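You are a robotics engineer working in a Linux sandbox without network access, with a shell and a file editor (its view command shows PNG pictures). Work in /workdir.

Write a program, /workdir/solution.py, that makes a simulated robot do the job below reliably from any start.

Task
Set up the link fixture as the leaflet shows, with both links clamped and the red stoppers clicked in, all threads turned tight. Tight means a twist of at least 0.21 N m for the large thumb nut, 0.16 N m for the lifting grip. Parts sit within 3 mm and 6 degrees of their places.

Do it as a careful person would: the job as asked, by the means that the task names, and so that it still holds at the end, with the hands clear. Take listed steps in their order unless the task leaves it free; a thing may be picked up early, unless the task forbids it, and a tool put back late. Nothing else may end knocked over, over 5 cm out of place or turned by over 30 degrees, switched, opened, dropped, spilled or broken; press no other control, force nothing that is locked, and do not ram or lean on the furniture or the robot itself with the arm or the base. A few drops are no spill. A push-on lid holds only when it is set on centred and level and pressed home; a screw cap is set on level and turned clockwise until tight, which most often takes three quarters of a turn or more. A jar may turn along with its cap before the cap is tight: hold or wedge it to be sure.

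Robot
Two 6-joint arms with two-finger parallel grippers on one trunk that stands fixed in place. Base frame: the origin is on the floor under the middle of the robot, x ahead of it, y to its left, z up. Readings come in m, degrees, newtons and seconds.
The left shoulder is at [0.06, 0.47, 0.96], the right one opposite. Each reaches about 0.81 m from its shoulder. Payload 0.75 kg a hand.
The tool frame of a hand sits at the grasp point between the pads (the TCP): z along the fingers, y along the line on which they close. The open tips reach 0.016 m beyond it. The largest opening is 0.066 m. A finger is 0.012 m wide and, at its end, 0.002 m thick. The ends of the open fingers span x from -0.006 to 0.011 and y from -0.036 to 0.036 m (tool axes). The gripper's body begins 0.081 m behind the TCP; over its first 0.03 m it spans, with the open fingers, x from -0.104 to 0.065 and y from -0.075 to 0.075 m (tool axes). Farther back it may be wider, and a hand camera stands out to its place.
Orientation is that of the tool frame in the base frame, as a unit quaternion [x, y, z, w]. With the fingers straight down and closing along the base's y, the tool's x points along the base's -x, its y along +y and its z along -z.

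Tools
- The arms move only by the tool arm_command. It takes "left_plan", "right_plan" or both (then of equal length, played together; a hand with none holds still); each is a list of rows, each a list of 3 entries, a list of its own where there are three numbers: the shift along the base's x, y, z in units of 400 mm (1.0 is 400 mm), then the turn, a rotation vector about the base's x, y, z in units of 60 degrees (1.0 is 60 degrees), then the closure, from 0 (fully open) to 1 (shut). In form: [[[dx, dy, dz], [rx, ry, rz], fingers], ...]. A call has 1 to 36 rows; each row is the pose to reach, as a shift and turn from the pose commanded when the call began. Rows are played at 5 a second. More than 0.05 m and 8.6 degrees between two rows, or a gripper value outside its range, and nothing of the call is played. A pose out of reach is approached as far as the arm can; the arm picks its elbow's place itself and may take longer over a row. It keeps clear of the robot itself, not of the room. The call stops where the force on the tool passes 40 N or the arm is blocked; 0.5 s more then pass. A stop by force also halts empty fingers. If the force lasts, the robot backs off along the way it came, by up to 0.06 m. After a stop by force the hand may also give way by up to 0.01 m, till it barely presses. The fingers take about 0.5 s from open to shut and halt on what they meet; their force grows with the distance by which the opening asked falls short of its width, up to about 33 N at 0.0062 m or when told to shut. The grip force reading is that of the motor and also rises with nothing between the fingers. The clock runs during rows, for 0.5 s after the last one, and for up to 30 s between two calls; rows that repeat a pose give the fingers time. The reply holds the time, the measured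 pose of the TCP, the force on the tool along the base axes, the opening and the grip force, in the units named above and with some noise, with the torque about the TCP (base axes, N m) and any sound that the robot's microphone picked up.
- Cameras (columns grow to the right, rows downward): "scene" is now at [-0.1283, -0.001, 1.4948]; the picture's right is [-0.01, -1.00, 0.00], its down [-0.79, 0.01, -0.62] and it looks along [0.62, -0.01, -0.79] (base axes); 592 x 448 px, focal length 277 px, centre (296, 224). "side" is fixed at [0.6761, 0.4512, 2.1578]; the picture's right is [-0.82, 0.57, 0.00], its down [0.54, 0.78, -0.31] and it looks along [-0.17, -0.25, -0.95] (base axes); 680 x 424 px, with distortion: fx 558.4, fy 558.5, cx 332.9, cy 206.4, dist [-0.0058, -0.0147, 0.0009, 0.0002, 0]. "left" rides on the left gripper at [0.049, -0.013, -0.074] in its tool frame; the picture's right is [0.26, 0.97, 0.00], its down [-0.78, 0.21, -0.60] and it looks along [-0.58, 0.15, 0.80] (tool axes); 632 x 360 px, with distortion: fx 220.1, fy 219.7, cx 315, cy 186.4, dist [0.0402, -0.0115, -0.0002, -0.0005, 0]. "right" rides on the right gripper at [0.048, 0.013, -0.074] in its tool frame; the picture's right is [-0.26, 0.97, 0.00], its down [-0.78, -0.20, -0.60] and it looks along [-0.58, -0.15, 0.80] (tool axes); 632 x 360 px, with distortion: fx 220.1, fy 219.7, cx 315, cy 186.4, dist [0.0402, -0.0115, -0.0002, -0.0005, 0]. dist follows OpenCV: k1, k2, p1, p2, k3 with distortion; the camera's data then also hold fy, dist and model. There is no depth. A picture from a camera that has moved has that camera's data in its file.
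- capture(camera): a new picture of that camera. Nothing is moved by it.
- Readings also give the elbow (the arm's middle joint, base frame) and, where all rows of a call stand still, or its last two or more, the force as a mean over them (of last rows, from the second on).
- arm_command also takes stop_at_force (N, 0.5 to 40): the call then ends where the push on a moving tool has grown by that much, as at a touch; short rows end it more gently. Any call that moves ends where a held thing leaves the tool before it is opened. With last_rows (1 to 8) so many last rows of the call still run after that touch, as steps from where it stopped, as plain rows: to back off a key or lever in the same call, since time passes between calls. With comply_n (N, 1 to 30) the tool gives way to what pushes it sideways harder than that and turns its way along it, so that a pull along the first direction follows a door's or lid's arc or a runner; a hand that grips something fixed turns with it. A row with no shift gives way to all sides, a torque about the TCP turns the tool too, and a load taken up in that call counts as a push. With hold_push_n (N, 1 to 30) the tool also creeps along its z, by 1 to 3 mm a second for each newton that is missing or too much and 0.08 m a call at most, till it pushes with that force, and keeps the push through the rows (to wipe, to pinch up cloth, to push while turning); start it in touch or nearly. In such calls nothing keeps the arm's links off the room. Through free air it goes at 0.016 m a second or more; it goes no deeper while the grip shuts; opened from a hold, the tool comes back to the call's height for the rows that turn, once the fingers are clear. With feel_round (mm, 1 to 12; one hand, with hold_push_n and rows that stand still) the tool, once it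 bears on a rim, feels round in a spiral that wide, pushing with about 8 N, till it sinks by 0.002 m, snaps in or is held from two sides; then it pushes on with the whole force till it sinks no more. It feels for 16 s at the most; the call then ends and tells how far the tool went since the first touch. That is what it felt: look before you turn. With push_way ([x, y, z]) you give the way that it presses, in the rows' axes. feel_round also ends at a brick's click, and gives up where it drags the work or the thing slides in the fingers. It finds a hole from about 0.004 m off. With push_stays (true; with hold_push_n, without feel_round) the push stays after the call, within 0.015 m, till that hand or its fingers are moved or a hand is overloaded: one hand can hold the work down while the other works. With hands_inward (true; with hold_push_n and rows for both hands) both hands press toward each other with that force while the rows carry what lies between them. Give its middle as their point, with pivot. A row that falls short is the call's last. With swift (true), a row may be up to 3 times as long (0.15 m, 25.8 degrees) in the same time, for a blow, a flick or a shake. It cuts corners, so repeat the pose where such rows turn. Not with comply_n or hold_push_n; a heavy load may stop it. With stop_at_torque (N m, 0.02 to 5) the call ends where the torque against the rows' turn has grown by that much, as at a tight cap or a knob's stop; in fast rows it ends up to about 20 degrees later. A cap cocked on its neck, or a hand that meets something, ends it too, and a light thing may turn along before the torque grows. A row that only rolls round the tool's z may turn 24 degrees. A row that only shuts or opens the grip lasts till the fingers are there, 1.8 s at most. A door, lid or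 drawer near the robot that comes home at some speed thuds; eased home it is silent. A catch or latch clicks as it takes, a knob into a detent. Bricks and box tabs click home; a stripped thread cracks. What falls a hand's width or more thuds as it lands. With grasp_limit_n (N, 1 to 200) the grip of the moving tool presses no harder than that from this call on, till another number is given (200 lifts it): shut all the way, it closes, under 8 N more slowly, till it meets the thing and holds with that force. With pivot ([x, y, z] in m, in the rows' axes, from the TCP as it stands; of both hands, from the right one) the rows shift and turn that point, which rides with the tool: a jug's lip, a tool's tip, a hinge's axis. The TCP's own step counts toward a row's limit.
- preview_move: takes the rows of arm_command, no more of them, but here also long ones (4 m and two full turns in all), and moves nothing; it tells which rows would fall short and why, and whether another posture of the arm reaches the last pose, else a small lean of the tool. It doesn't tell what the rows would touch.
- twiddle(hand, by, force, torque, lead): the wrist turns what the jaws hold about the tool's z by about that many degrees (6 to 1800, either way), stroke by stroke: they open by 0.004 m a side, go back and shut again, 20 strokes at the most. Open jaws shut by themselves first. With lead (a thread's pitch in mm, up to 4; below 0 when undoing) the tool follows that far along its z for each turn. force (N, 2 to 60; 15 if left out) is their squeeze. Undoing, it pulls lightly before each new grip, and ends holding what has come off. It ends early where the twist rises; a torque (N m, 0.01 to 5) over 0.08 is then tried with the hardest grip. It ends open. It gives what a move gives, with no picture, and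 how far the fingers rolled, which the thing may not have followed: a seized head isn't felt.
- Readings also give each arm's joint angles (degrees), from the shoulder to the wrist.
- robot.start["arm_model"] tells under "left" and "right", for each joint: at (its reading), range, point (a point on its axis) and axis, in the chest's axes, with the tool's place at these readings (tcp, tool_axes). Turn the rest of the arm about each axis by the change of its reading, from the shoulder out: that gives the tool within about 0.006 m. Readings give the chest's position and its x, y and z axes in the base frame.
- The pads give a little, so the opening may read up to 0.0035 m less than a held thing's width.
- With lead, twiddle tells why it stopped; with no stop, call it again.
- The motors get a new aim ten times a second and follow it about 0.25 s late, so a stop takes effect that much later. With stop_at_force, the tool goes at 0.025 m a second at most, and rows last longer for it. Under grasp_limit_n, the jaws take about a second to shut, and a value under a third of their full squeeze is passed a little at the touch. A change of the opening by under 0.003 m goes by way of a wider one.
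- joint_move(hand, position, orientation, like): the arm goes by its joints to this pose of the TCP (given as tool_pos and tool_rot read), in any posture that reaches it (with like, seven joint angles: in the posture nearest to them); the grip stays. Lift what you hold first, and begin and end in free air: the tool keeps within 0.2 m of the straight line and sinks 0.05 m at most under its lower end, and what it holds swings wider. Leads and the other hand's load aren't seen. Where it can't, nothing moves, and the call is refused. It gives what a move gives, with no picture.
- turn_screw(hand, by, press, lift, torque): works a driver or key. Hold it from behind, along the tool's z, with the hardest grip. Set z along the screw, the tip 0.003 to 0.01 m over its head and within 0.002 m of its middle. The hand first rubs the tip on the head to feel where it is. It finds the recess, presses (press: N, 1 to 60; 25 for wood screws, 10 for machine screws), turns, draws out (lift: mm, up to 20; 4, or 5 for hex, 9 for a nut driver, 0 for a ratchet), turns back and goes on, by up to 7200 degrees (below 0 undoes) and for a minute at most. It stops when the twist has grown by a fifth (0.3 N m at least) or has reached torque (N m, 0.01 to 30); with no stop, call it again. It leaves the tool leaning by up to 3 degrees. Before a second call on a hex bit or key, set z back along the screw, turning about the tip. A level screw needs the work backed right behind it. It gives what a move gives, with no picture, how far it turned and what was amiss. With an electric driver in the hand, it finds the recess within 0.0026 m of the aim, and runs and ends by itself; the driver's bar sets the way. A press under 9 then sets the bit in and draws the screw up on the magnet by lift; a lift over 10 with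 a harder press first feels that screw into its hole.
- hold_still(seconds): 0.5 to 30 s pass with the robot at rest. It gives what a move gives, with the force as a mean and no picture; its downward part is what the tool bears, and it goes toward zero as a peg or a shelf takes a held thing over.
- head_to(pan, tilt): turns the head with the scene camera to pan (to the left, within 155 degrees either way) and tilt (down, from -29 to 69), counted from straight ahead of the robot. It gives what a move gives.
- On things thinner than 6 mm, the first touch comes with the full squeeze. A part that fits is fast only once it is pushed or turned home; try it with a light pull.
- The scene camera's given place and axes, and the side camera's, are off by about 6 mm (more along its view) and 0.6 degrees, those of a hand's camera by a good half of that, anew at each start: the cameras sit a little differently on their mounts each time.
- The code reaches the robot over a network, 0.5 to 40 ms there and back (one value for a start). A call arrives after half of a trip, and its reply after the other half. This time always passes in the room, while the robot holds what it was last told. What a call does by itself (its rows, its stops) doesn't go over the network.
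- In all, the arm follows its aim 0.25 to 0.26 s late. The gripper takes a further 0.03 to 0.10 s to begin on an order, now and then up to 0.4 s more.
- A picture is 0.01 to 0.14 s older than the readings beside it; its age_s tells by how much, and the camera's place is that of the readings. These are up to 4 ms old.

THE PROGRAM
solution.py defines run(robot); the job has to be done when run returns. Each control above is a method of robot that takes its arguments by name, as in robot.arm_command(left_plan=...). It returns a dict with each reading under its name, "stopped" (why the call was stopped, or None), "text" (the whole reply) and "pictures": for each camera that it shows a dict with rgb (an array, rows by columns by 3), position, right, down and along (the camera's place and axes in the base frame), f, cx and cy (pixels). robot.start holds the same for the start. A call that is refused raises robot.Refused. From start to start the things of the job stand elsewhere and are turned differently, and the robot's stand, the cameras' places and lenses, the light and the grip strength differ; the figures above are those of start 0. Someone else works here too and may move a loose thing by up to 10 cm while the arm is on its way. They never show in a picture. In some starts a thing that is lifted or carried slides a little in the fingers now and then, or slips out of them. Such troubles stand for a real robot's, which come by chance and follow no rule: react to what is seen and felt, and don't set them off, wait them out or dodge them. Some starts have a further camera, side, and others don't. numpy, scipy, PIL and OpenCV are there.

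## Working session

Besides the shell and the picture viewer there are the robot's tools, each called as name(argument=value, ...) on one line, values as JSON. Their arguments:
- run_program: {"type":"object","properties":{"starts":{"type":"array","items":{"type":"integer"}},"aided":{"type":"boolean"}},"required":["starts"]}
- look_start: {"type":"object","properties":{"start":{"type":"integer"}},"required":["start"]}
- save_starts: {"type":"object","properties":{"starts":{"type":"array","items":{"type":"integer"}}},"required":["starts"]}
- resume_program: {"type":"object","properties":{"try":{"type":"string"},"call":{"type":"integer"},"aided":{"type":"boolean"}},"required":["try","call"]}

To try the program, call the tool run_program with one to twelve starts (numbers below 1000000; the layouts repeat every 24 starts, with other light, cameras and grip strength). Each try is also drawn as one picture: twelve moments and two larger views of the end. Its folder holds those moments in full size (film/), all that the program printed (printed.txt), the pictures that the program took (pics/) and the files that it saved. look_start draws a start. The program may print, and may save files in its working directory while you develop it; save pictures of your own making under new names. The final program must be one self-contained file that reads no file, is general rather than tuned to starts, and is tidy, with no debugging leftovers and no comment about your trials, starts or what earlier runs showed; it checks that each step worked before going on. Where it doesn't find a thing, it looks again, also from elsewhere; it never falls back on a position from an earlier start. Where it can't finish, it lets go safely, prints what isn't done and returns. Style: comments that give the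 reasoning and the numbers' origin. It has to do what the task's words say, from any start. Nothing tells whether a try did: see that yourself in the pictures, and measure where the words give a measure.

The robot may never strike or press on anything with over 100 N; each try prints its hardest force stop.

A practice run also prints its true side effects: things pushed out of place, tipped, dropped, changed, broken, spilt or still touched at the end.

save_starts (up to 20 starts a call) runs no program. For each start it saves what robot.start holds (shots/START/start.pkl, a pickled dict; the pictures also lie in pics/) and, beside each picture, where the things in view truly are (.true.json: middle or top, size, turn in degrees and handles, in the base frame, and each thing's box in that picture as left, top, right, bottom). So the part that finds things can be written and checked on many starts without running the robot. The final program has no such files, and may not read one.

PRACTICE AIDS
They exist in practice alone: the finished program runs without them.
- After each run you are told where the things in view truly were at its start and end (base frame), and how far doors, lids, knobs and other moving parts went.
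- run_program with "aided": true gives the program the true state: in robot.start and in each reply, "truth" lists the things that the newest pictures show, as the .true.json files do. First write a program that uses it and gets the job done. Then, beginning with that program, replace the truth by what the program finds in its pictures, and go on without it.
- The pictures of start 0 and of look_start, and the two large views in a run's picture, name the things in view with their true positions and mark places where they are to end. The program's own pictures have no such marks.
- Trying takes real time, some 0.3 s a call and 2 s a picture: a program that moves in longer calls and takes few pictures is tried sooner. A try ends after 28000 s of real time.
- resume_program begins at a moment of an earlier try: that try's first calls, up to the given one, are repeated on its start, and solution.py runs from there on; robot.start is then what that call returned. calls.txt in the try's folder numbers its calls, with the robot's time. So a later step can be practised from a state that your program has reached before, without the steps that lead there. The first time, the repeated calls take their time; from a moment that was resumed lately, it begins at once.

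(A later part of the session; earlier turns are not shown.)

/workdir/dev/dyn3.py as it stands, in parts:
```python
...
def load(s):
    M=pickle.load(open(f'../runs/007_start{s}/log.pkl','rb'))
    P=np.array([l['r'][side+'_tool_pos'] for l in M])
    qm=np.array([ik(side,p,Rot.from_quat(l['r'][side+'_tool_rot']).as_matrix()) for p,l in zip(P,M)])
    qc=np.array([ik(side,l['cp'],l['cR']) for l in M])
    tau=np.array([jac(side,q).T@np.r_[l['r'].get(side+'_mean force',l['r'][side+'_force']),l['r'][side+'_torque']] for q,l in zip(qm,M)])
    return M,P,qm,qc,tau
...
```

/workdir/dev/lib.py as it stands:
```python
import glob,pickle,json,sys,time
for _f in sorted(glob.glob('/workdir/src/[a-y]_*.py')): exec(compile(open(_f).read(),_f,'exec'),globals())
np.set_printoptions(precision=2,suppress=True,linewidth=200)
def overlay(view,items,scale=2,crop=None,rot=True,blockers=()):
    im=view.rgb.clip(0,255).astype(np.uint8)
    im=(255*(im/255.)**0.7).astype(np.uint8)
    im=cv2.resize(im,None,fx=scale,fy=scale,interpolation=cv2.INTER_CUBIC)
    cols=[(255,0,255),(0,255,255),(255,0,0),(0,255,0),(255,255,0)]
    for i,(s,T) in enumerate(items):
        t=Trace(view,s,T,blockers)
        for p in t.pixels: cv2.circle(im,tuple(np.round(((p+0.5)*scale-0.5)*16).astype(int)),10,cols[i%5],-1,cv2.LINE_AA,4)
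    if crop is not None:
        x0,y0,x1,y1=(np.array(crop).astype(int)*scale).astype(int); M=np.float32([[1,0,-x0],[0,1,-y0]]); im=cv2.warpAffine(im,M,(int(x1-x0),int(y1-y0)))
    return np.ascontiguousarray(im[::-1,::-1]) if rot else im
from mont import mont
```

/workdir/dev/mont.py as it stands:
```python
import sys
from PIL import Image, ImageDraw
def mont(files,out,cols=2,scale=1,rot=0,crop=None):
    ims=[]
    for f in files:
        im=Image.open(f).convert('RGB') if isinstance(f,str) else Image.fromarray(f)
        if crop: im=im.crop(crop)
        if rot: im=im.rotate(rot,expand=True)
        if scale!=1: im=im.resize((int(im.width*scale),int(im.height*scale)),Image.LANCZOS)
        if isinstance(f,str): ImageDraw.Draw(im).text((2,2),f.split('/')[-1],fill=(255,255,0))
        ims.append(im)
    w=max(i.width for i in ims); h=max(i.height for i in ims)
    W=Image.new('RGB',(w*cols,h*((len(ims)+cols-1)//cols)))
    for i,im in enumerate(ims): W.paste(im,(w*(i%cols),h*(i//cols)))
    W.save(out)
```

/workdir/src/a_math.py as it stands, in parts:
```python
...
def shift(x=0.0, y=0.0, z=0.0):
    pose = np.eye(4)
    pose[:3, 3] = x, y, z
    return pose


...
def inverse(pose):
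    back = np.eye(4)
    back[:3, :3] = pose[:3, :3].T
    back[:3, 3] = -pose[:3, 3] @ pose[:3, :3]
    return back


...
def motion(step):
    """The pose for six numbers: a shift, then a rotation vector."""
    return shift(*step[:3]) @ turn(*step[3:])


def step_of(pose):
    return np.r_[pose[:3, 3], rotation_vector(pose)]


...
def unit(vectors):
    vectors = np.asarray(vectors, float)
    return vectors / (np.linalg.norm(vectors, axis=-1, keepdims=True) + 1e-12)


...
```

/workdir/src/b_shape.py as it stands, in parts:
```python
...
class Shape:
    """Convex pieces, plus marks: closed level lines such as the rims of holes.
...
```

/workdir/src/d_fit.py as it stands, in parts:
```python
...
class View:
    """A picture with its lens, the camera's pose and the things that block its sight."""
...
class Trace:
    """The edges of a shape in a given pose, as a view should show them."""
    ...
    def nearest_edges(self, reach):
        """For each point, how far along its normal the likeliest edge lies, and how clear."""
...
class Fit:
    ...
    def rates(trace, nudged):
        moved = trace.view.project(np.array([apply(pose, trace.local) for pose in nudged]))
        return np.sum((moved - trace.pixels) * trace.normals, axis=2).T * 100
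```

View /workdir/pics/a.png

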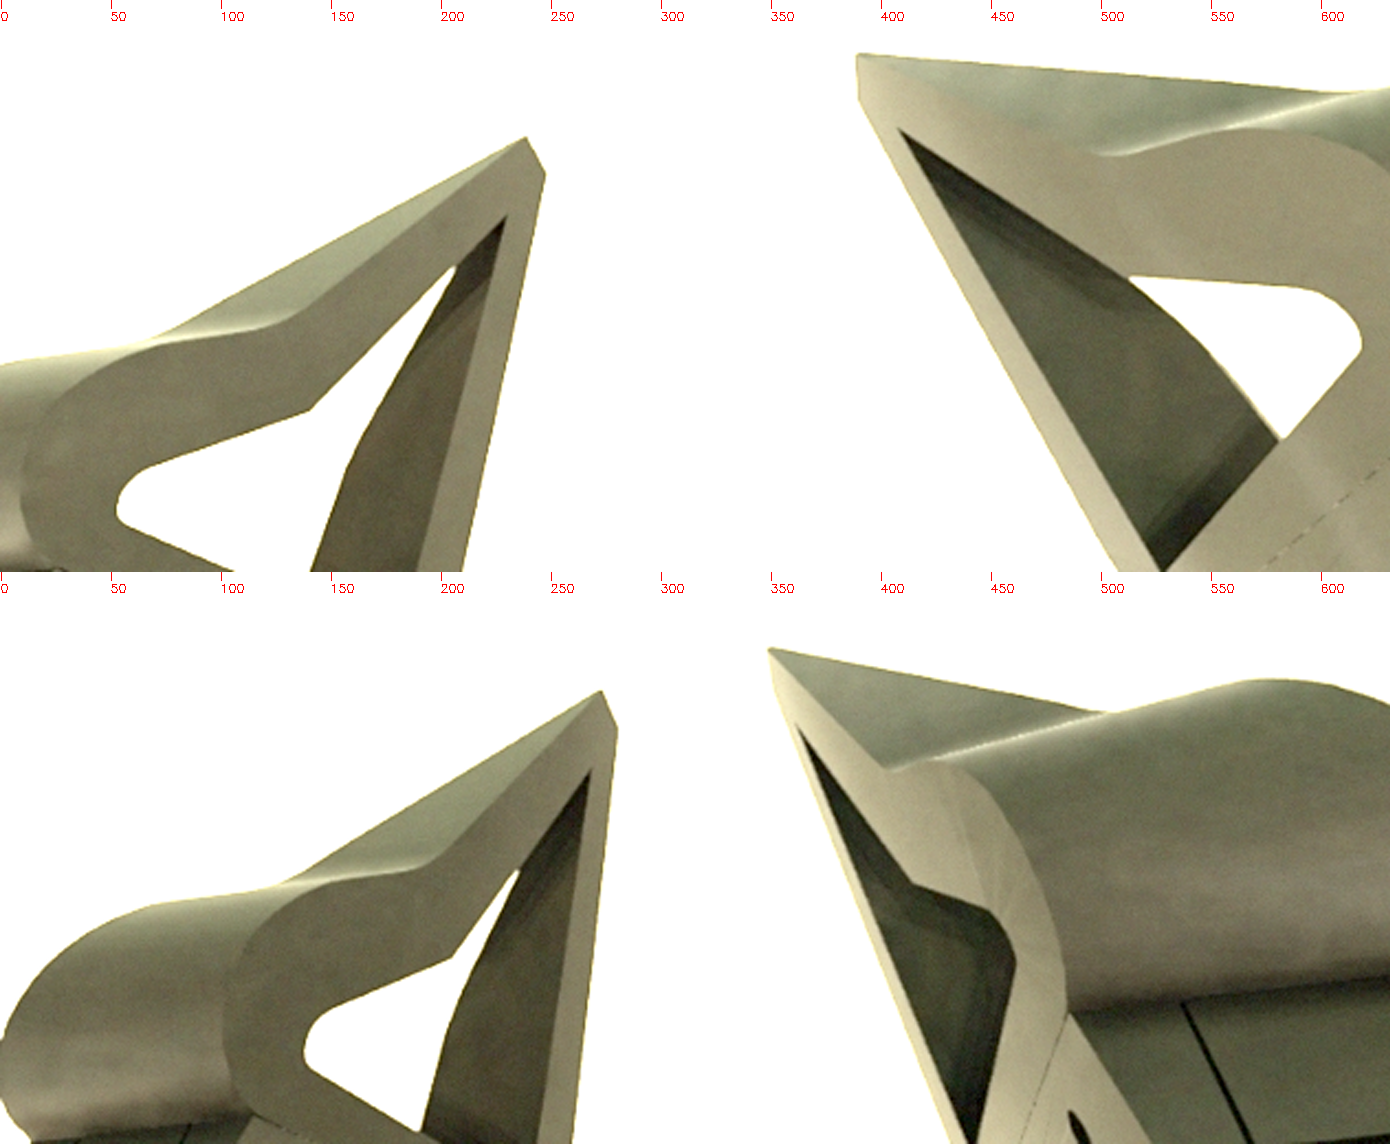

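```bash
cd /workdir/dev; cat > fing1.py <<'E'
from lib import *
L=pickle.load(open('../runs/006_start0/log.pkl','rb'))
P=[l['r']['pictures']['right'] for i,l in enumerate(L) if l.get('cap')=='right']
v=View(P[0]); v.pose=motion([48.618,12.4572,-73.6129,-25.6703,-33.3085,100.773])
def rays(px):
    px=(np.array(px,float)+0.5)/2.2-0.5; px[:,1]=px[:,1]%260+100
    flat=cv2.undistortPoints(((px-v.centre)/v.focal).reshape(-1,1,2),np.eye(3),v.dist).reshape(-1,2)
    return np.c_[flat,np.ones(len(flat))]@v.pose[:3,:3].T
def tri(px,gaps):
    r=unit(rays(px)); A=np.zeros((3,3)); b=np.zeros(3); O=[]
    for d,g in zip(r,gaps):
        m=np.array([1,np.sign(g),1]); o=v.pose[:3,3]*m-[0,abs(g),0]; d=d*m; M=np.eye(3)-np.outer(d,d); A+=M; b+=M@o; O.append((M,o))
    x=np.linalg.solve(A,b); return x,np.array([np.linalg.norm(M@(x-o)) for M,o in O])
g=[-32.9,32.9,-16.6,16.6]
print('A',*tri([(527,137),(856,54),(601,690),(768,650)],g))
print('B',*tri([(546,174),(858,100),(618,729),(774,689)],g))
print('win',*tri([(507,214),(897,127),(592,767),(795,722)],g))
print('win2',*tri([(310,410),(1128,276),(453,957),(912,883)],g))
print('knee0',*tri([(283,322),(1105,157),(422,867),(886,770)],g))
r=rays([(527,137),(546,174),(462,570),(283,322),(165,341),(110,360),(70,390),(35,435),(20,490),(30,540),(55,570)]); o=v.pose[:3,3]
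print(o+r*(-33.5-o[1])/r[:,1:2])
print('outer',*tri([(155,338),(1345,93),(280,883),(1110,713)],g))
print('kneetop',*tri([(160,904),(1260,680)],g[2:]))
for s in range(0,24,3):
  d=pickle.load(open(f'../shots/{s}/start.pkl','rb'));o=[]
  for side in ('left','right'):
    T=shift(*np.array(d[side+'_tool_pos'])*1000); T[:3,:3]=Rotation.from_quat(d[side+'_tool_rot']).as_matrix()
    o.append(step_of(inverse(T)@View(d['pictures'][side]).pose))
  print(*o)
E
python3 fing1.py
```

```text
A [ 9.38 -0.21 11.5 ] [0.26 0.38 0.3  0.09]
B [ 0.72 -0.51 10.73] [0.41 0.3  0.34 0.57]
win [ 3.66  1.15 -5.81] [0.17 0.22 0.09 0.09]
win2 [ 11.44   5.61 -45.87] [0.05 0.18 0.05 0.11]
knee0 [ 20.26   5.21 -41.34] [0.29 0.16 0.43 0.27]
[[  8.35 -33.5   13.15]
 [ -0.87 -33.5   12.69]
 [-14.99 -33.5  -52.65]
 [ 22.54 -33.5  -44.16]
 [ 28.51 -33.5  -50.42]
 [ 30.11 -33.5  -53.09]
 [ 30.41 -33.5  -55.49]
 [ 29.87 -33.5  -58.14]
 [ 28.23 -33.5  -60.59]
 [ 25.85 -33.5  -62.36]
 [ 23.54 -33.5  -63.16]]
outer [ 19.92  23.09 -39.2 ] [0.33 0.38 0.3  0.2 ]
kneetop [ 24.95  27.17 -44.82] [0.09 0.09]
[ 46.95 -13.2  -74.33 -31.04 -23.93  72.4 ] [ 47.94  12.76 -73.74 -25.64 -33.44 100.7 ]
[ 47.9  -11.85 -73.79 -31.12 -23.91  72.48] [ 48.07  13.25 -73.95 -25.62 -33.41 100.86]
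[ 47.82 -12.8  -73.93 -31.19 -24.06  72.51] [ 48.02  12.66 -73.94 -25.68 -33.4  100.88]
[ 47.47 -14.15 -74.31 -31.19 -23.94  72.44] [ 48.64  12.36 -73.94 -25.68 -33.4  100.77]
[ 50.07 -13.2  -74.31 -31.13 -23.93  72.46] [ 49.22  13.16 -73.94 -25.57 -33.4  100.85]
[ 47.52 -12.45 -74.3  -31.09 -24.04  72.36] [ 47.41  12.81 -73.48 -25.58 -33.35 100.8 ]
[ 49.45 -11.85 -74.28 -31.12 -23.98  72.42] [ 48.86  13.31 -73.82 -25.79 -33.36 100.79]
[ 48.45 -14.05 -74.1  -31.29 -23.89  72.53] [ 48.59  12.56 -73.34 -25.58 -33.27 100.89]
```

```bash
cd /workdir/dev; cat > bundle.py <<'E'
from lib import *
from scipy.spatial import cKDTree
def bundle(make,g,gs,groups,iters=6,reach0=3,eps=0.05,verbose=True):
    """groups: dicts with guess, frame, sigma, items=[(view,key)], pose; make(g,key)->Shape"""
    g=np.array(g,float); g0=g.copy(); gs=np.array(gs,float)*np.ones(len(g)); free=np.flatnonzero(gs>0); n=len(free)
    for it in range(iters):
        reach=max(0.8,reach0*0.72**it)
        keys={k for G in groups for v,k in G['items']}
        SS={k:[make(g,k)]+[make(g+eps*np.eye(len(g))[j],k) for j in free] for k in keys}
        A=np.diag(1/gs[free]**2); b=-A@(g-g0)[free]; back=[]; tot=np.zeros(3)
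        for G in groups:
            within=inverse(G['frame'])@G['guess']; st=step_of(inverse(G['frame'])@G['pose']@inverse(within))
            nud=[G['frame']@motion(st+0.01*w)@within for w in np.eye(6)]
            H=np.zeros((6+n,6+n)); r=np.zeros(6+n); P=np.diag(1/np.square(G['sigma'])); H[:6,:6]=P; r[:6]=-P@st; t3=np.zeros(3)
            for v,k in G['items']:
                t=Trace(v,SS[k][0],G['pose'])
                if len(t.local)<5: continue
                gaps,clear=t.nearest_edges(reach); J=[]
                for S in SS[k][1:]:
                    t2=Trace(v,S,G['pose']); d,i=cKDTree(np.c_[t2.pixels,t2.normals*8]).query(np.c_[t.pixels,t.normals*8])
                    j=np.sum((t2.pixels[i]-t.pixels)*unit(t.normals+t2.normals[i]),1)/eps; J.append(np.where((abs(j)<12)&(d<6),j,0))
                J=np.c_[Fit.rates(t,nud),np.array(J).T]; w=t.weights*clear/(1+(gaps/reach)**2)**2/0.25
                H+=J.T*w@J; r+=J.T*w@gaps; t3+=[(w*gaps**2).sum(),w.sum(),t.weights.sum()/0.25]
            G['match']=t3[1]/max(t3[2],1e-9); tot+=t3
            Hi=np.linalg.inv(H[:6,:6]); A+=H[6:,6:]-H[6:,:6]@Hi@H[:6,6:]; b+=r[6:]-H[6:,:6]@Hi@r[:6]; back.append((G,st,within,Hi,H[:6,6:],r[:6]))
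        dg=np.linalg.solve(A,b); g[free]+=dg
        for G,st,within,Hi,B,r in back:
            G['step']=st+Hi@(r-B@dg); G['pose']=G['frame']@motion(G['step'])@within
        if verbose and it==iters-1: print('g',g.round(2).tolist(),'\nsd',np.sqrt(np.diag(np.linalg.inv(A))),'rms',round(np.sqrt(tot[0]/tot[1]),3),'match',round(tot[1]/tot[2],2),'last',abs(dg).max().round(2))
    return g
E
cat > fing2.py <<'E'
from bundle import *
MOUNT={'left':motion([48.5,-13,-74,-31.15,-23.95,72.45]),'right':motion([48.5,13,-74,-25.65,-33.38,100.82])}
def fingers(g,gap):
    xa,xb,zt,y0,t,xc,yc,xk,yk,yo,xr,zr,rr,yr,yi=g
    blade=np.array([(xa,y0,zt),(xb,y0,zt),(xa,y0+t,zt),(xb,y0+t,zt),(xc,yc,-50),(xk,yk,-38),(xk,yo,-38),(xc,yo,-50),(8,yk,-50)])
    a=np.radians(np.arange(-120,91,15)); arc=np.c_[xr+rr*np.cos(a),np.zeros(len(a)),zr+rr*np.sin(a)]
    knee=np.vstack([arc+[0,yi,0],arc+[0,yr,0],[(xk,yk,-38),(xk,yo,-38),(0,yi,-80),(0,yr,-80)]])
    return Shape([(p+[0,gap/2,0])*[1,s,1] for p in (blade,knee) for s in (1,-1)])
g=np.array([8.5,-0.5,15,-0.2,0.6,-14.5,1,19.5,5,23,19.5,-52,8,31,5.5])
def grp(side,items,st=(0,0,0)):
    for v,k in items: v.pose=MOUNT[side]
    return dict(guess=np.eye(4),frame=shift(*MOUNT[side][:3,3]),sigma=[3,3,3,.3,.3,.3],items=items,pose=shift(*st),side=side)
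if __name__=='__main__':
  groups=[]
  for s in (0,5):
    L=pickle.load(open(f'../runs/006_start{s}/log.pkl','rb'))
    for side in MOUNT:
        groups.append(grp(side,[(View(l['r']['pictures'][side]),round(L[i-1]['r'][side+'_finger_gap']*1000,1)) for i,l in enumerate(L) if l.get('cap')==side][:5]))
  for s in range(24):
    d=pickle.load(open(f'../shots/{s}/start.pkl','rb'))
    for side in MOUNT: groups.append(grp(side,[(View(d['pictures'][side]),round(d[side+'_finger_gap']*1000,1))]))
  S=fingers(g,66)
  for G in groups:
    v=G['items'][0][0]
    G['pose']=max([Fit(S,[v],G['guess'],G['frame'],G['sigma'],start=shift(x,y,z),reaches=(12,8,6,4,3,2)) for x in(-2,2) for y in (-2,2) for z in (-3,3)],key=lambda f:f.seen).pose
  g=bundle(fingers,g,2,groups,iters=9,reach0=6)
  st=np.array([G['step'] for G in groups]); m=np.array([G['match'] for G in groups]); print(m)
  print(st[:4],st[[4,5,14,15]]); print(st[4::2].mean(0),st[5::2].mean(0),st[4:].std(0),abs(st).max(0))
  G=groups[1]; mont([overlay(v,[(fingers(g,k),G['pose'])],2,(0,90,632,360)) for v,k in G['items'][::3]],'../pics/a.png',1)
E
export OMP_NUM_THREADS=1 OPENBLAS_NUM_THREADS=1; time python3 fing2.py
```

```text
Traceback (most recent call last):
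  File "/workdir/dev/fing2.py", line 18, in <module>
    groups.append(grp(side,[(View(l['r']['pictures'][side]),round(L[i-1]['r'][side+'_finger_gap']*1000,1)) for i,l in enumerate(L) if l.get('cap')==side][:5]))
                                                                  ~~~~~~~~~~~^^^^^^^^^^^^^^^^^^^^
KeyError: 'left_finger_gap'

real	0m0.299s
user	0m0.244s
sys	0m0.056s
```

View /workdir/pics/a.png

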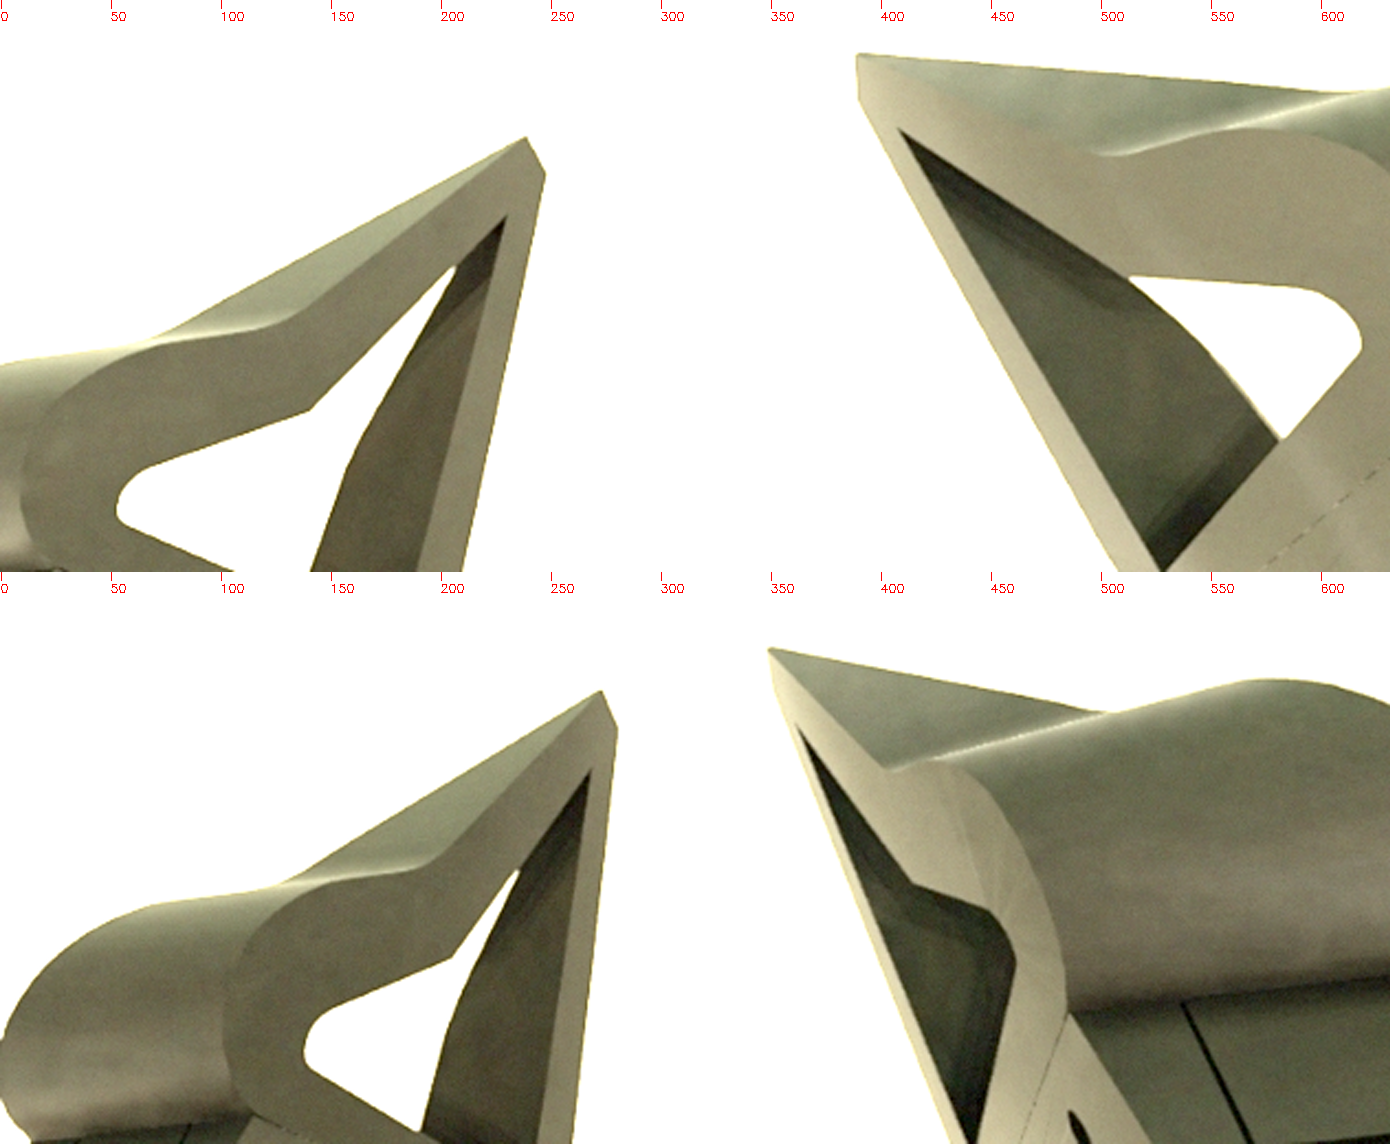

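```bash
cd /workdir; ls; ls src dev runs; wc -l src/* dev/*.py; cat src/a_math.py src/b_shape.py
```

```text
dev
pics
runs
shots
solution.py
src
start0
dev:
base0.py
bundle.py
dyn.py
dyn2.py
dyn3.py
fing0.py
fing1.py
fing2.py
geo.py
leaf.py
lib.py
mont.py
ortho.py
plate1.pkl
plate1.py
plot.py
reach.py
stats.py
stats2.py

runs:
003_start0
004_start0
004_start5
004_start9
005_start0
005_start17
005_start5
005_start9
006_start0
006_start5
007_start0
007_start9

src:
a_math.py
b_shape.py
d_fit.py
   76 src/a_math.py
   87 src/b_shape.py
  164 src/d_fit.py
   52 dev/base0.py
   30 dev/bundle.py
   13 dev/dyn.py
   26 dev/dyn2.py
   26 dev/dyn3.py
   17 dev/fing0.py
   29 dev/fing1.py
   29 dev/fing2.py
   12 dev/geo.py
   29 dev/leaf.py
   15 dev/lib.py
   15 dev/mont.py
    9 dev/ortho.py
   33 dev/plate1.py
   21 dev/plot.py
   24 dev/reach.py
   17 dev/stats.py
    9 dev/stats2.py
  733 total
import cv2
import numpy as np
from scipy.spatial import ConvexHull
from scipy.spatial.transform import Rotation

# ----------------------------------------------------------------------------
# Geometry. Lengths are in mm and angles in degrees; a pose is a 4 x 4 matrix.
# ----------------------------------------------------------------------------

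UP = np.array([0.0, 0.0, 1.0])


def shift(x=0.0, y=0.0, z=0.0):
    pose = np.eye(4)
    pose[:3, 3] = x, y, z
    return pose


def turn(x=0.0, y=0.0, z=0.0):
    """The pose that turns by this rotation vector."""
    pose = np.eye(4)
    pose[:3, :3] = cv2.Rodrigues(np.radians([x, y, z]))[0]
    return pose


def inverse(pose):
    back = np.eye(4)
    back[:3, :3] = pose[:3, :3].T
    back[:3, 3] = -pose[:3, 3] @ pose[:3, :3]
    return back


def apply(pose, points):
    return np.asarray(points, float) @ pose[:3, :3].T + pose[:3, 3]


def rotation_vector(pose):
    return Rotation.from_matrix(pose[:3, :3]).as_rotvec(degrees=True)


def motion(step):
    """The pose for six numbers: a shift, then a rotation vector."""
    return shift(*step[:3]) @ turn(*step[3:])


def step_of(pose):
    return np.r_[pose[:3, 3], rotation_vector(pose)]


def about(point, pose):
    """The same motion, but with its turn about this point."""
    return shift(*point) @ pose @ shift(*-np.asarray(point, float))


def unit(vectors):
    vectors = np.asarray(vectors, float)
    return vectors / (np.linalg.norm(vectors, axis=-1, keepdims=True) + 1e-12)


def bearing(vector):
    return np.degrees(np.arctan2(vector[1], vector[0]))


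def angle_between(a, b):
    return np.degrees(np.arccos(np.clip(unit(a) @ unit(b), -1, 1)))


def wrap(angle, period=360.0):
    return (angle + period / 2) % period - period / 2


def swing(a, b):
    """The shortest turn that takes direction a to direction b."""
    return turn(*unit(np.cross(a, b)) * angle_between(a, b))


# ----------------------------------------------------------------------------
# Shapes: unions of convex pieces, with points strung along their edges.
# ----------------------------------------------------------------------------

def ring(radius, z, x=0.0, y=0.0, count=32):
    angles = np.arange(count) * 2 * np.pi / count
    return np.c_[x + radius * np.cos(angles), y + radius * np.sin(angles), np.full(count, z)]


def lathe(*profile, x=0.0, y=0.0):
    """The corners of a turned piece, from its (radius, height) pairs."""
    return np.vstack([ring(radius, z, x, y) for radius, z in profile])


def box(length, width, bottom, top):
    return np.array([(x * length / 2, y * width / 2, z)
                     for x in (-1, 1) for y in (-1, 1) for z in (bottom, top)])


class Shape:
    """Convex pieces, plus marks: closed level lines such as the rims of holes.

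    A mark is seen from above if its points run anticlockwise, else from below.
    """

    def __init__(self, pieces, marks=(), spacing=1.2):
        self.pieces = [np.asarray(piece, float) for piece in pieces]
        self.corners = np.vstack(self.pieces)
        self.middle = (self.corners.min(0) + self.corners.max(0)) / 2
        self.radius = np.linalg.norm(self.corners - self.middle, axis=1).max()
        self.planes = []
        rows = []

        def string(a, b, face, other, outward):
            length = np.linalg.norm(b - a)
            count = max(1, round(length / spacing))
            for along in (np.arange(count) + 0.5) / count:
                rows.append(np.r_[a + (b - a) * along, (b - a) / length, face, other,
                                  outward, length / count])

        for piece in self.pieces:
            hull = ConvexHull(piece)
            self.planes.append(np.unique(hull.equations.round(5), axis=0))
            normals = hull.equations[:, :3]
            for face, k in zip(*np.nonzero(hull.neighbors > np.arange(len(normals))[:, None])):
                other = hull.neighbors[face, k]
                if normals[face] @ normals[other] < 0.99999:
                    a, b = piece[np.delete(hull.simplices[face], k)]
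                    string(a, b, normals[face], normals[other], normals[face] + normals[other])
        solid_rows = len(rows)
        for mark in marks:
            normal = unit(np.cross(mark[1] - mark[0], mark[2] - mark[1]))
            for a, b in zip(mark, np.roll(mark, -1, axis=0)):
                string(a, b, normal, normal, np.cross(normal, b - a))
        rows = np.array(rows)
        self.points, self.tangents, self.faces, self.others = np.split(rows[:, :12], 4, axis=1)
        self.outward, self.lengths = unit(rows[:, 12:15]), rows[:, 15]
        self.marked = np.arange(len(rows)) >= solid_rows
        # Faces that meet at over 50 degrees are lit differently enough to show their edge.
        self.sharp = (np.sum(self.faces * self.others, axis=1) < 0.64) | self.marked

    def hides(self, points, eye, margin=0.0):
        """Which points lie behind or in this shape, grown by margin (all in its frame)."""
        hidden = np.zeros(len(points), bool)
        rays = points - eye
        nearest = np.clip(rays @ (self.middle - eye) / np.sum(rays * rays, axis=1), 0, 1)
        miss = np.linalg.norm(eye + rays * nearest[:, None] - self.middle, axis=1)
        near = np.flatnonzero(miss < self.radius + 2 * abs(margin))
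        for planes in self.planes if len(near) else ():
            rate = rays[near] @ planes[:, :3].T + 1e-12
            cut = (margin - planes[:, :3] @ eye - planes[:, 3]) / rate
            enters = np.where(rate < 0, cut, 0).max(1).clip(0, None)
            leaves = np.where(rate > 0, cut, 1).min(1).clip(None, 1)
            hidden[near] |= enters < leaves
        return hidden

    def edges_seen(self, eye):
        """The numbers of the edge points seen from eye, and which are on the outline."""
        sight = eye - self.points
        front = np.sum(sight * self.faces, axis=1) > 0
        other = np.sum(sight * self.others, axis=1) > 0
        outline = front != other
        seen = np.flatnonzero(outline | (front & self.sharp))
        seen = seen[~self.hides(self.points[seen], eye, -0.02)]
        return seen, outline[seen]
```

```bash
cd /workdir; cat src/d_fit.py; cat dev/lib.py; cat dev/base0.py
```

```text
# ----------------------------------------------------------------------------
# Pictures, and fitting a shape's edges to them.
# ----------------------------------------------------------------------------

def sample(image, pixels):
    """Bilinear lookup at an array of (column, row) pairs that has two leading axes."""
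    return cv2.remap(image, pixels.astype(np.float32), None, cv2.INTER_LINEAR,
                     borderMode=cv2.BORDER_CONSTANT)


class View:
    """A picture with its lens, the camera's pose and the things that block its sight."""

    def __init__(self, picture):
        self.rgb = np.asarray(picture["rgb"], np.float32)
        self.size = np.array(self.rgb.shape[1::-1])
        self.focal = np.array([picture["f"], picture.get("fy", picture["f"])])
        self.centre = np.array([picture["cx"], picture["cy"]])
        self.dist = np.array(picture.get("dist", np.zeros(5)), float)
        axes = np.array([picture["right"], picture["down"], picture["along"]]).T
        self.pose = shift(*np.array(picture["position"]) * 1000)
        self.pose[:3, :3] = Rotation.from_matrix(axes).as_matrix()
        self.blockers = []
        smooth = cv2.GaussianBlur(self.rgb, (0, 0), 0.6)
        self.slopes = [cv2.Scharr(smooth, cv2.CV_32F, *way, scale=1 / 32)
                       for way in ((1, 0), (0, 1))]
        # The slope that counts as half an edge: grain, plus a share of the brightness.
        self.faint = 1.5 + 0.035 * cv2.GaussianBlur(self.rgb.mean(2), (0, 0), 4)

    def project(self, points):
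        local = apply(inverse(self.pose), points)
        depth = np.maximum(local[..., 2], 1.0)
        x, y = local[..., 0] / depth, local[..., 1] / depth
        k1, k2, p1, p2 = self.dist[:4]
        # The polynomial only holds up to the picture's corners.
        r2 = np.minimum(x * x + y * y, 3.2)
        gain = 1 + k1 * r2 + k2 * r2 * r2 + 2 * p1 * y.clip(-2, 2) + 2 * p2 * x.clip(-2, 2)
        return np.stack([x * gain + p2 * r2, y * gain + p1 * r2], -1) * self.focal + self.centre

    def on_level(self, pixels, z):
        """Where the rays through these pixels meet the level z (far off if they don't)."""
        flat = ((np.asarray(pixels, float) - self.centre) / self.focal).reshape(-1, 1, 2)
        flat = cv2.undistortPoints(flat, np.eye(3), self.dist).reshape(-1, 2)
        rays = np.c_[flat, np.ones(len(flat))] @ self.pose[:3, :3].T
        return self.pose[:3, 3] + rays * (z - self.pose[2, 3]) / np.minimum(rays[:, 2:], -1e-3)

    def shows(self, points, blockers=(), margin=1.0):
        pixels = self.project(points)
        seen = np.all((pixels > 3) & (pixels < self.size - 4), axis=1)
        for shape, pose in [*self.blockers, *blockers]:
            back = inverse(pose)
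            seen[seen] = ~shape.hides(apply(back, points[seen]), apply(back, self.pose[:3, 3]),
                                      margin)
        return seen

    def slope_across(self, pixels, normals):
        """The colour slope across each edge point's normal, and along its edge."""
        dx, dy = (sample(slope, pixels) for slope in self.slopes)
        nx, ny = normals[:, :1, None], normals[:, 1:, None]
        return (np.linalg.norm(dx * nx + dy * ny, axis=-1),
                np.linalg.norm(dy * nx - dx * ny, axis=-1))


class Trace:
    """The edges of a shape in a given pose, as a view should show them."""

    def __init__(self, view, shape, pose, blockers=()):
        seen, outline = shape.edges_seen(apply(inverse(pose), view.pose[:3, 3]))
        free = view.shows(apply(pose, shape.points[seen]), blockers)
        self.share = free.mean() if len(free) else 0.0
        self.view, self.numbers, self.outline = view, seen[free], outline[free]
        self.local = shape.points[self.numbers]
        self.pixels = view.project(apply(pose, self.local))

        def drawn(directions):
            moved = apply(pose, self.local + 0.01 * directions[self.numbers])
            return (view.project(moved) - self.pixels) * 100

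        along = drawn(shape.tangents)
        normals = unit(along)[:, ::-1] * (1, -1)
        outward = np.sum(normals * drawn(shape.outward), axis=1) > 0
        self.normals = np.where(outward[:, None], normals, -normals)
        # Blur ties neighbouring pixels together: 3 px of edge make one measurement.
        length = np.linalg.norm(along, axis=1) * shape.lengths[self.numbers]
        self.weights = np.minimum(length / 3, 1)

    def strength(self, offsets):
        """How clear an edge lies at these pixel offsets from each point (0 to 1); its slope."""
        across, along = self.view.slope_across(self.pixels[:, None] + offsets, self.normals)
        clear = np.maximum(across - along, 0) ** 2
        return clear / (clear + sample(self.view.faint, self.pixels[:, None]) ** 2), across

    def slide(self, reach, stride=1.0):
        """The pixel shift, up to reach, at which the edges match best, and that match."""
        steps = np.arange(-(reach // stride), reach // stride + 1) * stride
        offsets = np.stack(np.meshgrid(steps, steps), -1).reshape(1, -1, 2)
        match = self.weights @ self.strength(offsets)[0] / self.weights.sum()
        best = np.argmax(match - 0.05 * np.sum(offsets[0] ** 2, axis=1) / reach ** 2)
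        return offsets[0, best], match[best]

    def nearest_edges(self, reach):
        """For each point, how far along its normal the likeliest edge lies, and how clear."""
        steps = np.arange(-np.ceil(4 * reach) - 1, np.ceil(4 * reach) + 2) / 2
        clear, slope = self.strength(steps[None, :, None] * self.normals[:, None])
        before, here, after = slope[:, :-2], slope[:, 1:-1], slope[:, 2:]
        clear = clear[:, 1:-1] * ((here >= before) & (here > after))
        liking = clear * np.sqrt(here) * np.exp(-0.5 * (steps[1:-1] / reach) ** 2)
        best = np.arange(len(clear)), liking.argmax(1)
        bend = np.maximum(2 * here[best] - before[best] - after[best], 1e-6)
        fine = np.clip(0.25 * (after[best] - before[best]) / bend, -0.25, 0.25)
        return steps[1:-1][best[1]] + fine, clear[best]


class Fit:
    """The pose of a shape that best explains the edges in some views.

    The pose may differ from guess by about sigma: three shifts and three turns in the
    axes of frame. Results: pose; match, the share of the visible edges that were found;
    seen, how many measurements that makes; information, the inverse covariance that the
    pictures alone give to those six numbers.
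    """

    EDGE_NOISE = 0.5  # px; the scatter of edges round a true pose, with room for their bias

    def __init__(self, shape, views, guess, frame, sigma, blockers=(), start=None,
                 reaches=(3, 2, 1.4, 1, 0.8, 0.8)):
        prior = np.diag(1 / np.square(np.asarray(sigma, float)))
        within = inverse(frame) @ guess
        self.step = np.zeros(6)
        if start is not None:
            self.step = step_of(inverse(frame) @ start @ inverse(within))
        self.pose = frame @ motion(self.step) @ within
        self.match = self.seen = self.share = 0.0
        self.information = np.zeros((6, 6))
        for reach in reaches:
            traces = [Trace(view, shape, self.pose, blockers) for view in views]
            self.traces = [trace for trace in traces if len(trace.local) >= 5]
            if not self.traces:
                self.match = self.seen = 0.0
                return
            nudged = [frame @ motion(self.step + 0.01 * way) @ within for way in np.eye(6)]
            rates = np.vstack([self.rates(trace, nudged) for trace in self.traces])
            gaps, clear = np.hstack([trace.nearest_edges(reach) for trace in self.traces])
            weights = np.hstack([trace.weights for trace in self.traces])
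            left = gaps
            for _ in range(4):
                trust = weights * clear / (1 + (left / reach) ** 2) ** 2
                self.information = rates.T * trust @ rates / self.EDGE_NOISE ** 2
                pull = rates.T * trust @ gaps / self.EDGE_NOISE ** 2
                change = np.linalg.solve(self.information + prior, pull - prior @ self.step)
                left = gaps - rates @ change
            self.pull = pull + self.information @ self.step
            self.step = self.step + change
            self.pose = frame @ motion(self.step) @ within
            self.seen = np.sum(weights * clear * np.exp(-0.5 * (left / 0.8) ** 2))
            self.match = self.seen / weights.sum()
            self.share = max(trace.share for trace in self.traces)

    @staticmethod
    def rates(trace, nudged):
        moved = trace.view.project(np.array([apply(pose, trace.local) for pose in nudged]))
        return np.sum((moved - trace.pixels) * trace.normals, axis=2).T * 100


import glob,pickle,json,sys,time
for _f in sorted(glob.glob('/workdir/src/[a-y]_*.py')): exec(compile(open(_f).read(),_f,'exec'),globals())
np.set_printoptions(precision=2,suppress=True,linewidth=200)
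def overlay(view,items,scale=2,crop=None,rot=True,blockers=()):
    im=view.rgb.clip(0,255).astype(np.uint8)
    im=(255*(im/255.)**0.7).astype(np.uint8)
    im=cv2.resize(im,None,fx=scale,fy=scale,interpolation=cv2.INTER_CUBIC)
    cols=[(255,0,255),(0,255,255),(255,0,0),(0,255,0),(255,255,0)]
    for i,(s,T) in enumerate(items):
        t=Trace(view,s,T,blockers)
        for p in t.pixels: cv2.circle(im,tuple(np.round(((p+0.5)*scale-0.5)*16).astype(int)),10,cols[i%5],-1,cv2.LINE_AA,4)
    if crop is not None:
        x0,y0,x1,y1=(np.array(crop).astype(int)*scale).astype(int); M=np.float32([[1,0,-x0],[0,1,-y0]]); im=cv2.warpAffine(im,M,(int(x1-x0),int(y1-y0)))
    return np.ascontiguousarray(im[::-1,::-1]) if rot else im
from mont import mont
import numpy as np, pickle, time
from scipy.spatial.transform import Rotation as Rot
DOWN=np.diag([-1.,1,-1])
def rz(a): return Rot.from_euler('z',a,degrees=True).as_matrix()
def ry(a): return Rot.from_euler('y',a,degrees=True).as_matrix()
def rx(a): return Rot.from_euler('x',a,degrees=True).as_matrix()
def rv(R): return np.degrees(Rot.from_matrix(R).as_rotvec())
LOG=[]
class Arm:
    def __init__(s,robot,side):
        s.robot=robot; s.side=side; s.r=robot.start
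        s.cp=s.p.copy(); s.cR=s.R.copy(); s.g=0.
    @property
    def p(s): return np.array(s.r[s.side+'_tool_pos'])
    @property
    def R(s): return Rot.from_quat(s.r[s.side+'_tool_rot']).as_matrix()
    def go(s,p=None,R=None,g=None,step=0.04,hold=1,**kw):
        p=s.cp if p is None else np.array(p,float); R=s.cR if R is None else R; g=s.g if g is None else g
        d=p-s.cp; w=rv(R@s.cR.T)
        n=int(max(1,np.ceil(np.linalg.norm(d)/step),np.ceil(np.linalg.norm(w)/8)))
        rows=[[list(d*min(i/n,1)/0.4),list(w*min(i/n,1)/60),g] for i in range(1,n+1+hold)]
        t=time.time()
        s.r=s.robot.arm_command(**{s.side+'_plan':rows},**kw)
        s.cp=p; s.cR=R; s.g=g
        LOG.append(dict(side=s.side,cp=p,cR=R,g=g,r=s.r))
        say(s.side,'t',s.r['time_s'],'cmd',p.round(4),'err',((s.p-p)*1000).round(1),rv(s.R@R.T).round(2),'F',s.r[s.side+'_force'],'q',s.r[s.side+'_joint angles'],'gap',s.r[s.side+'_finger_gap'],s.r['stopped'],kw,[x for x in s.r['text'].split(chr(10)) if not x.startswith(('left','right','chest','head','time'))])
        return s.r
    def cap(s,cam=None):
        r=s.robot.capture(camera=cam or s.side); LOG.append(dict(cap=cam or s.side,r=r)); return r
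SH={'left':np.array([0.06,0.47,0.96]),'right':np.array([0.06,-0.47,0.96])}
def heading(side,p): return np.degrees(np.arctan2(p[1]-SH[side][1],p[0]-SH[side][0]))
def lean(side,p,t): return rz(heading(side,p))@ry(-t)@DOWN
def mintilt(side,p,Lmax=0.595):
    for t in range(0,100):
        if np.linalg.norm(np.array(p)-0.2*lean(side,p,t)[:,2]-SH[side])<Lmax: return t
    return None
def polar(side,h,r,z): return np.array([0.06+r*np.cos(np.radians(h)),SH[side][1]+r*np.sin(np.radians(h)),z])
UP=np.hypot(0.3,0.05955); UPA=np.degrees(np.arctan2(0.05955,0.3)); FORE=0.3; HAND=0.1998
def fk(side,q):
    R=rz(q[0]); p=SH[side]+R@ry(q[1]+UPA)@[0,0,UP]
    R=R@ry(q[1]+q[2]); p=p+R@[0,0,FORE]
    R=R@rz(q[3])@ry(q[4])@rz(q[5])
    return p+R@[0,0,HAND],R
def ik(side,p,R):
    w=p-HAND*R[:,2]-SH[side]; r=np.hypot(w[0],w[1]); d=np.linalg.norm(w)
    h=np.degrees(np.arctan2(w[1],w[0]))
    e=np.arccos(np.clip((d*d-UP**2-FORE**2)/(2*UP*FORE),-1,1))
    a=np.arctan2(r,w[2])-np.arctan2(FORE*np.sin(e),UP+FORE*np.cos(e))
    q1=np.degrees(a)-UPA; q2=np.degrees(e)+UPA
    M=(rz(h)@ry(q1+q2)).T@R
    return np.array([h,q1,q2,*np.degrees([np.arctan2(M[1,2],M[0,2]),np.arccos(M[2,2]),np.arctan2(M[2,1],-M[2,0])])])
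def say(*a): print(*a,file=open('say.txt','a'))
```

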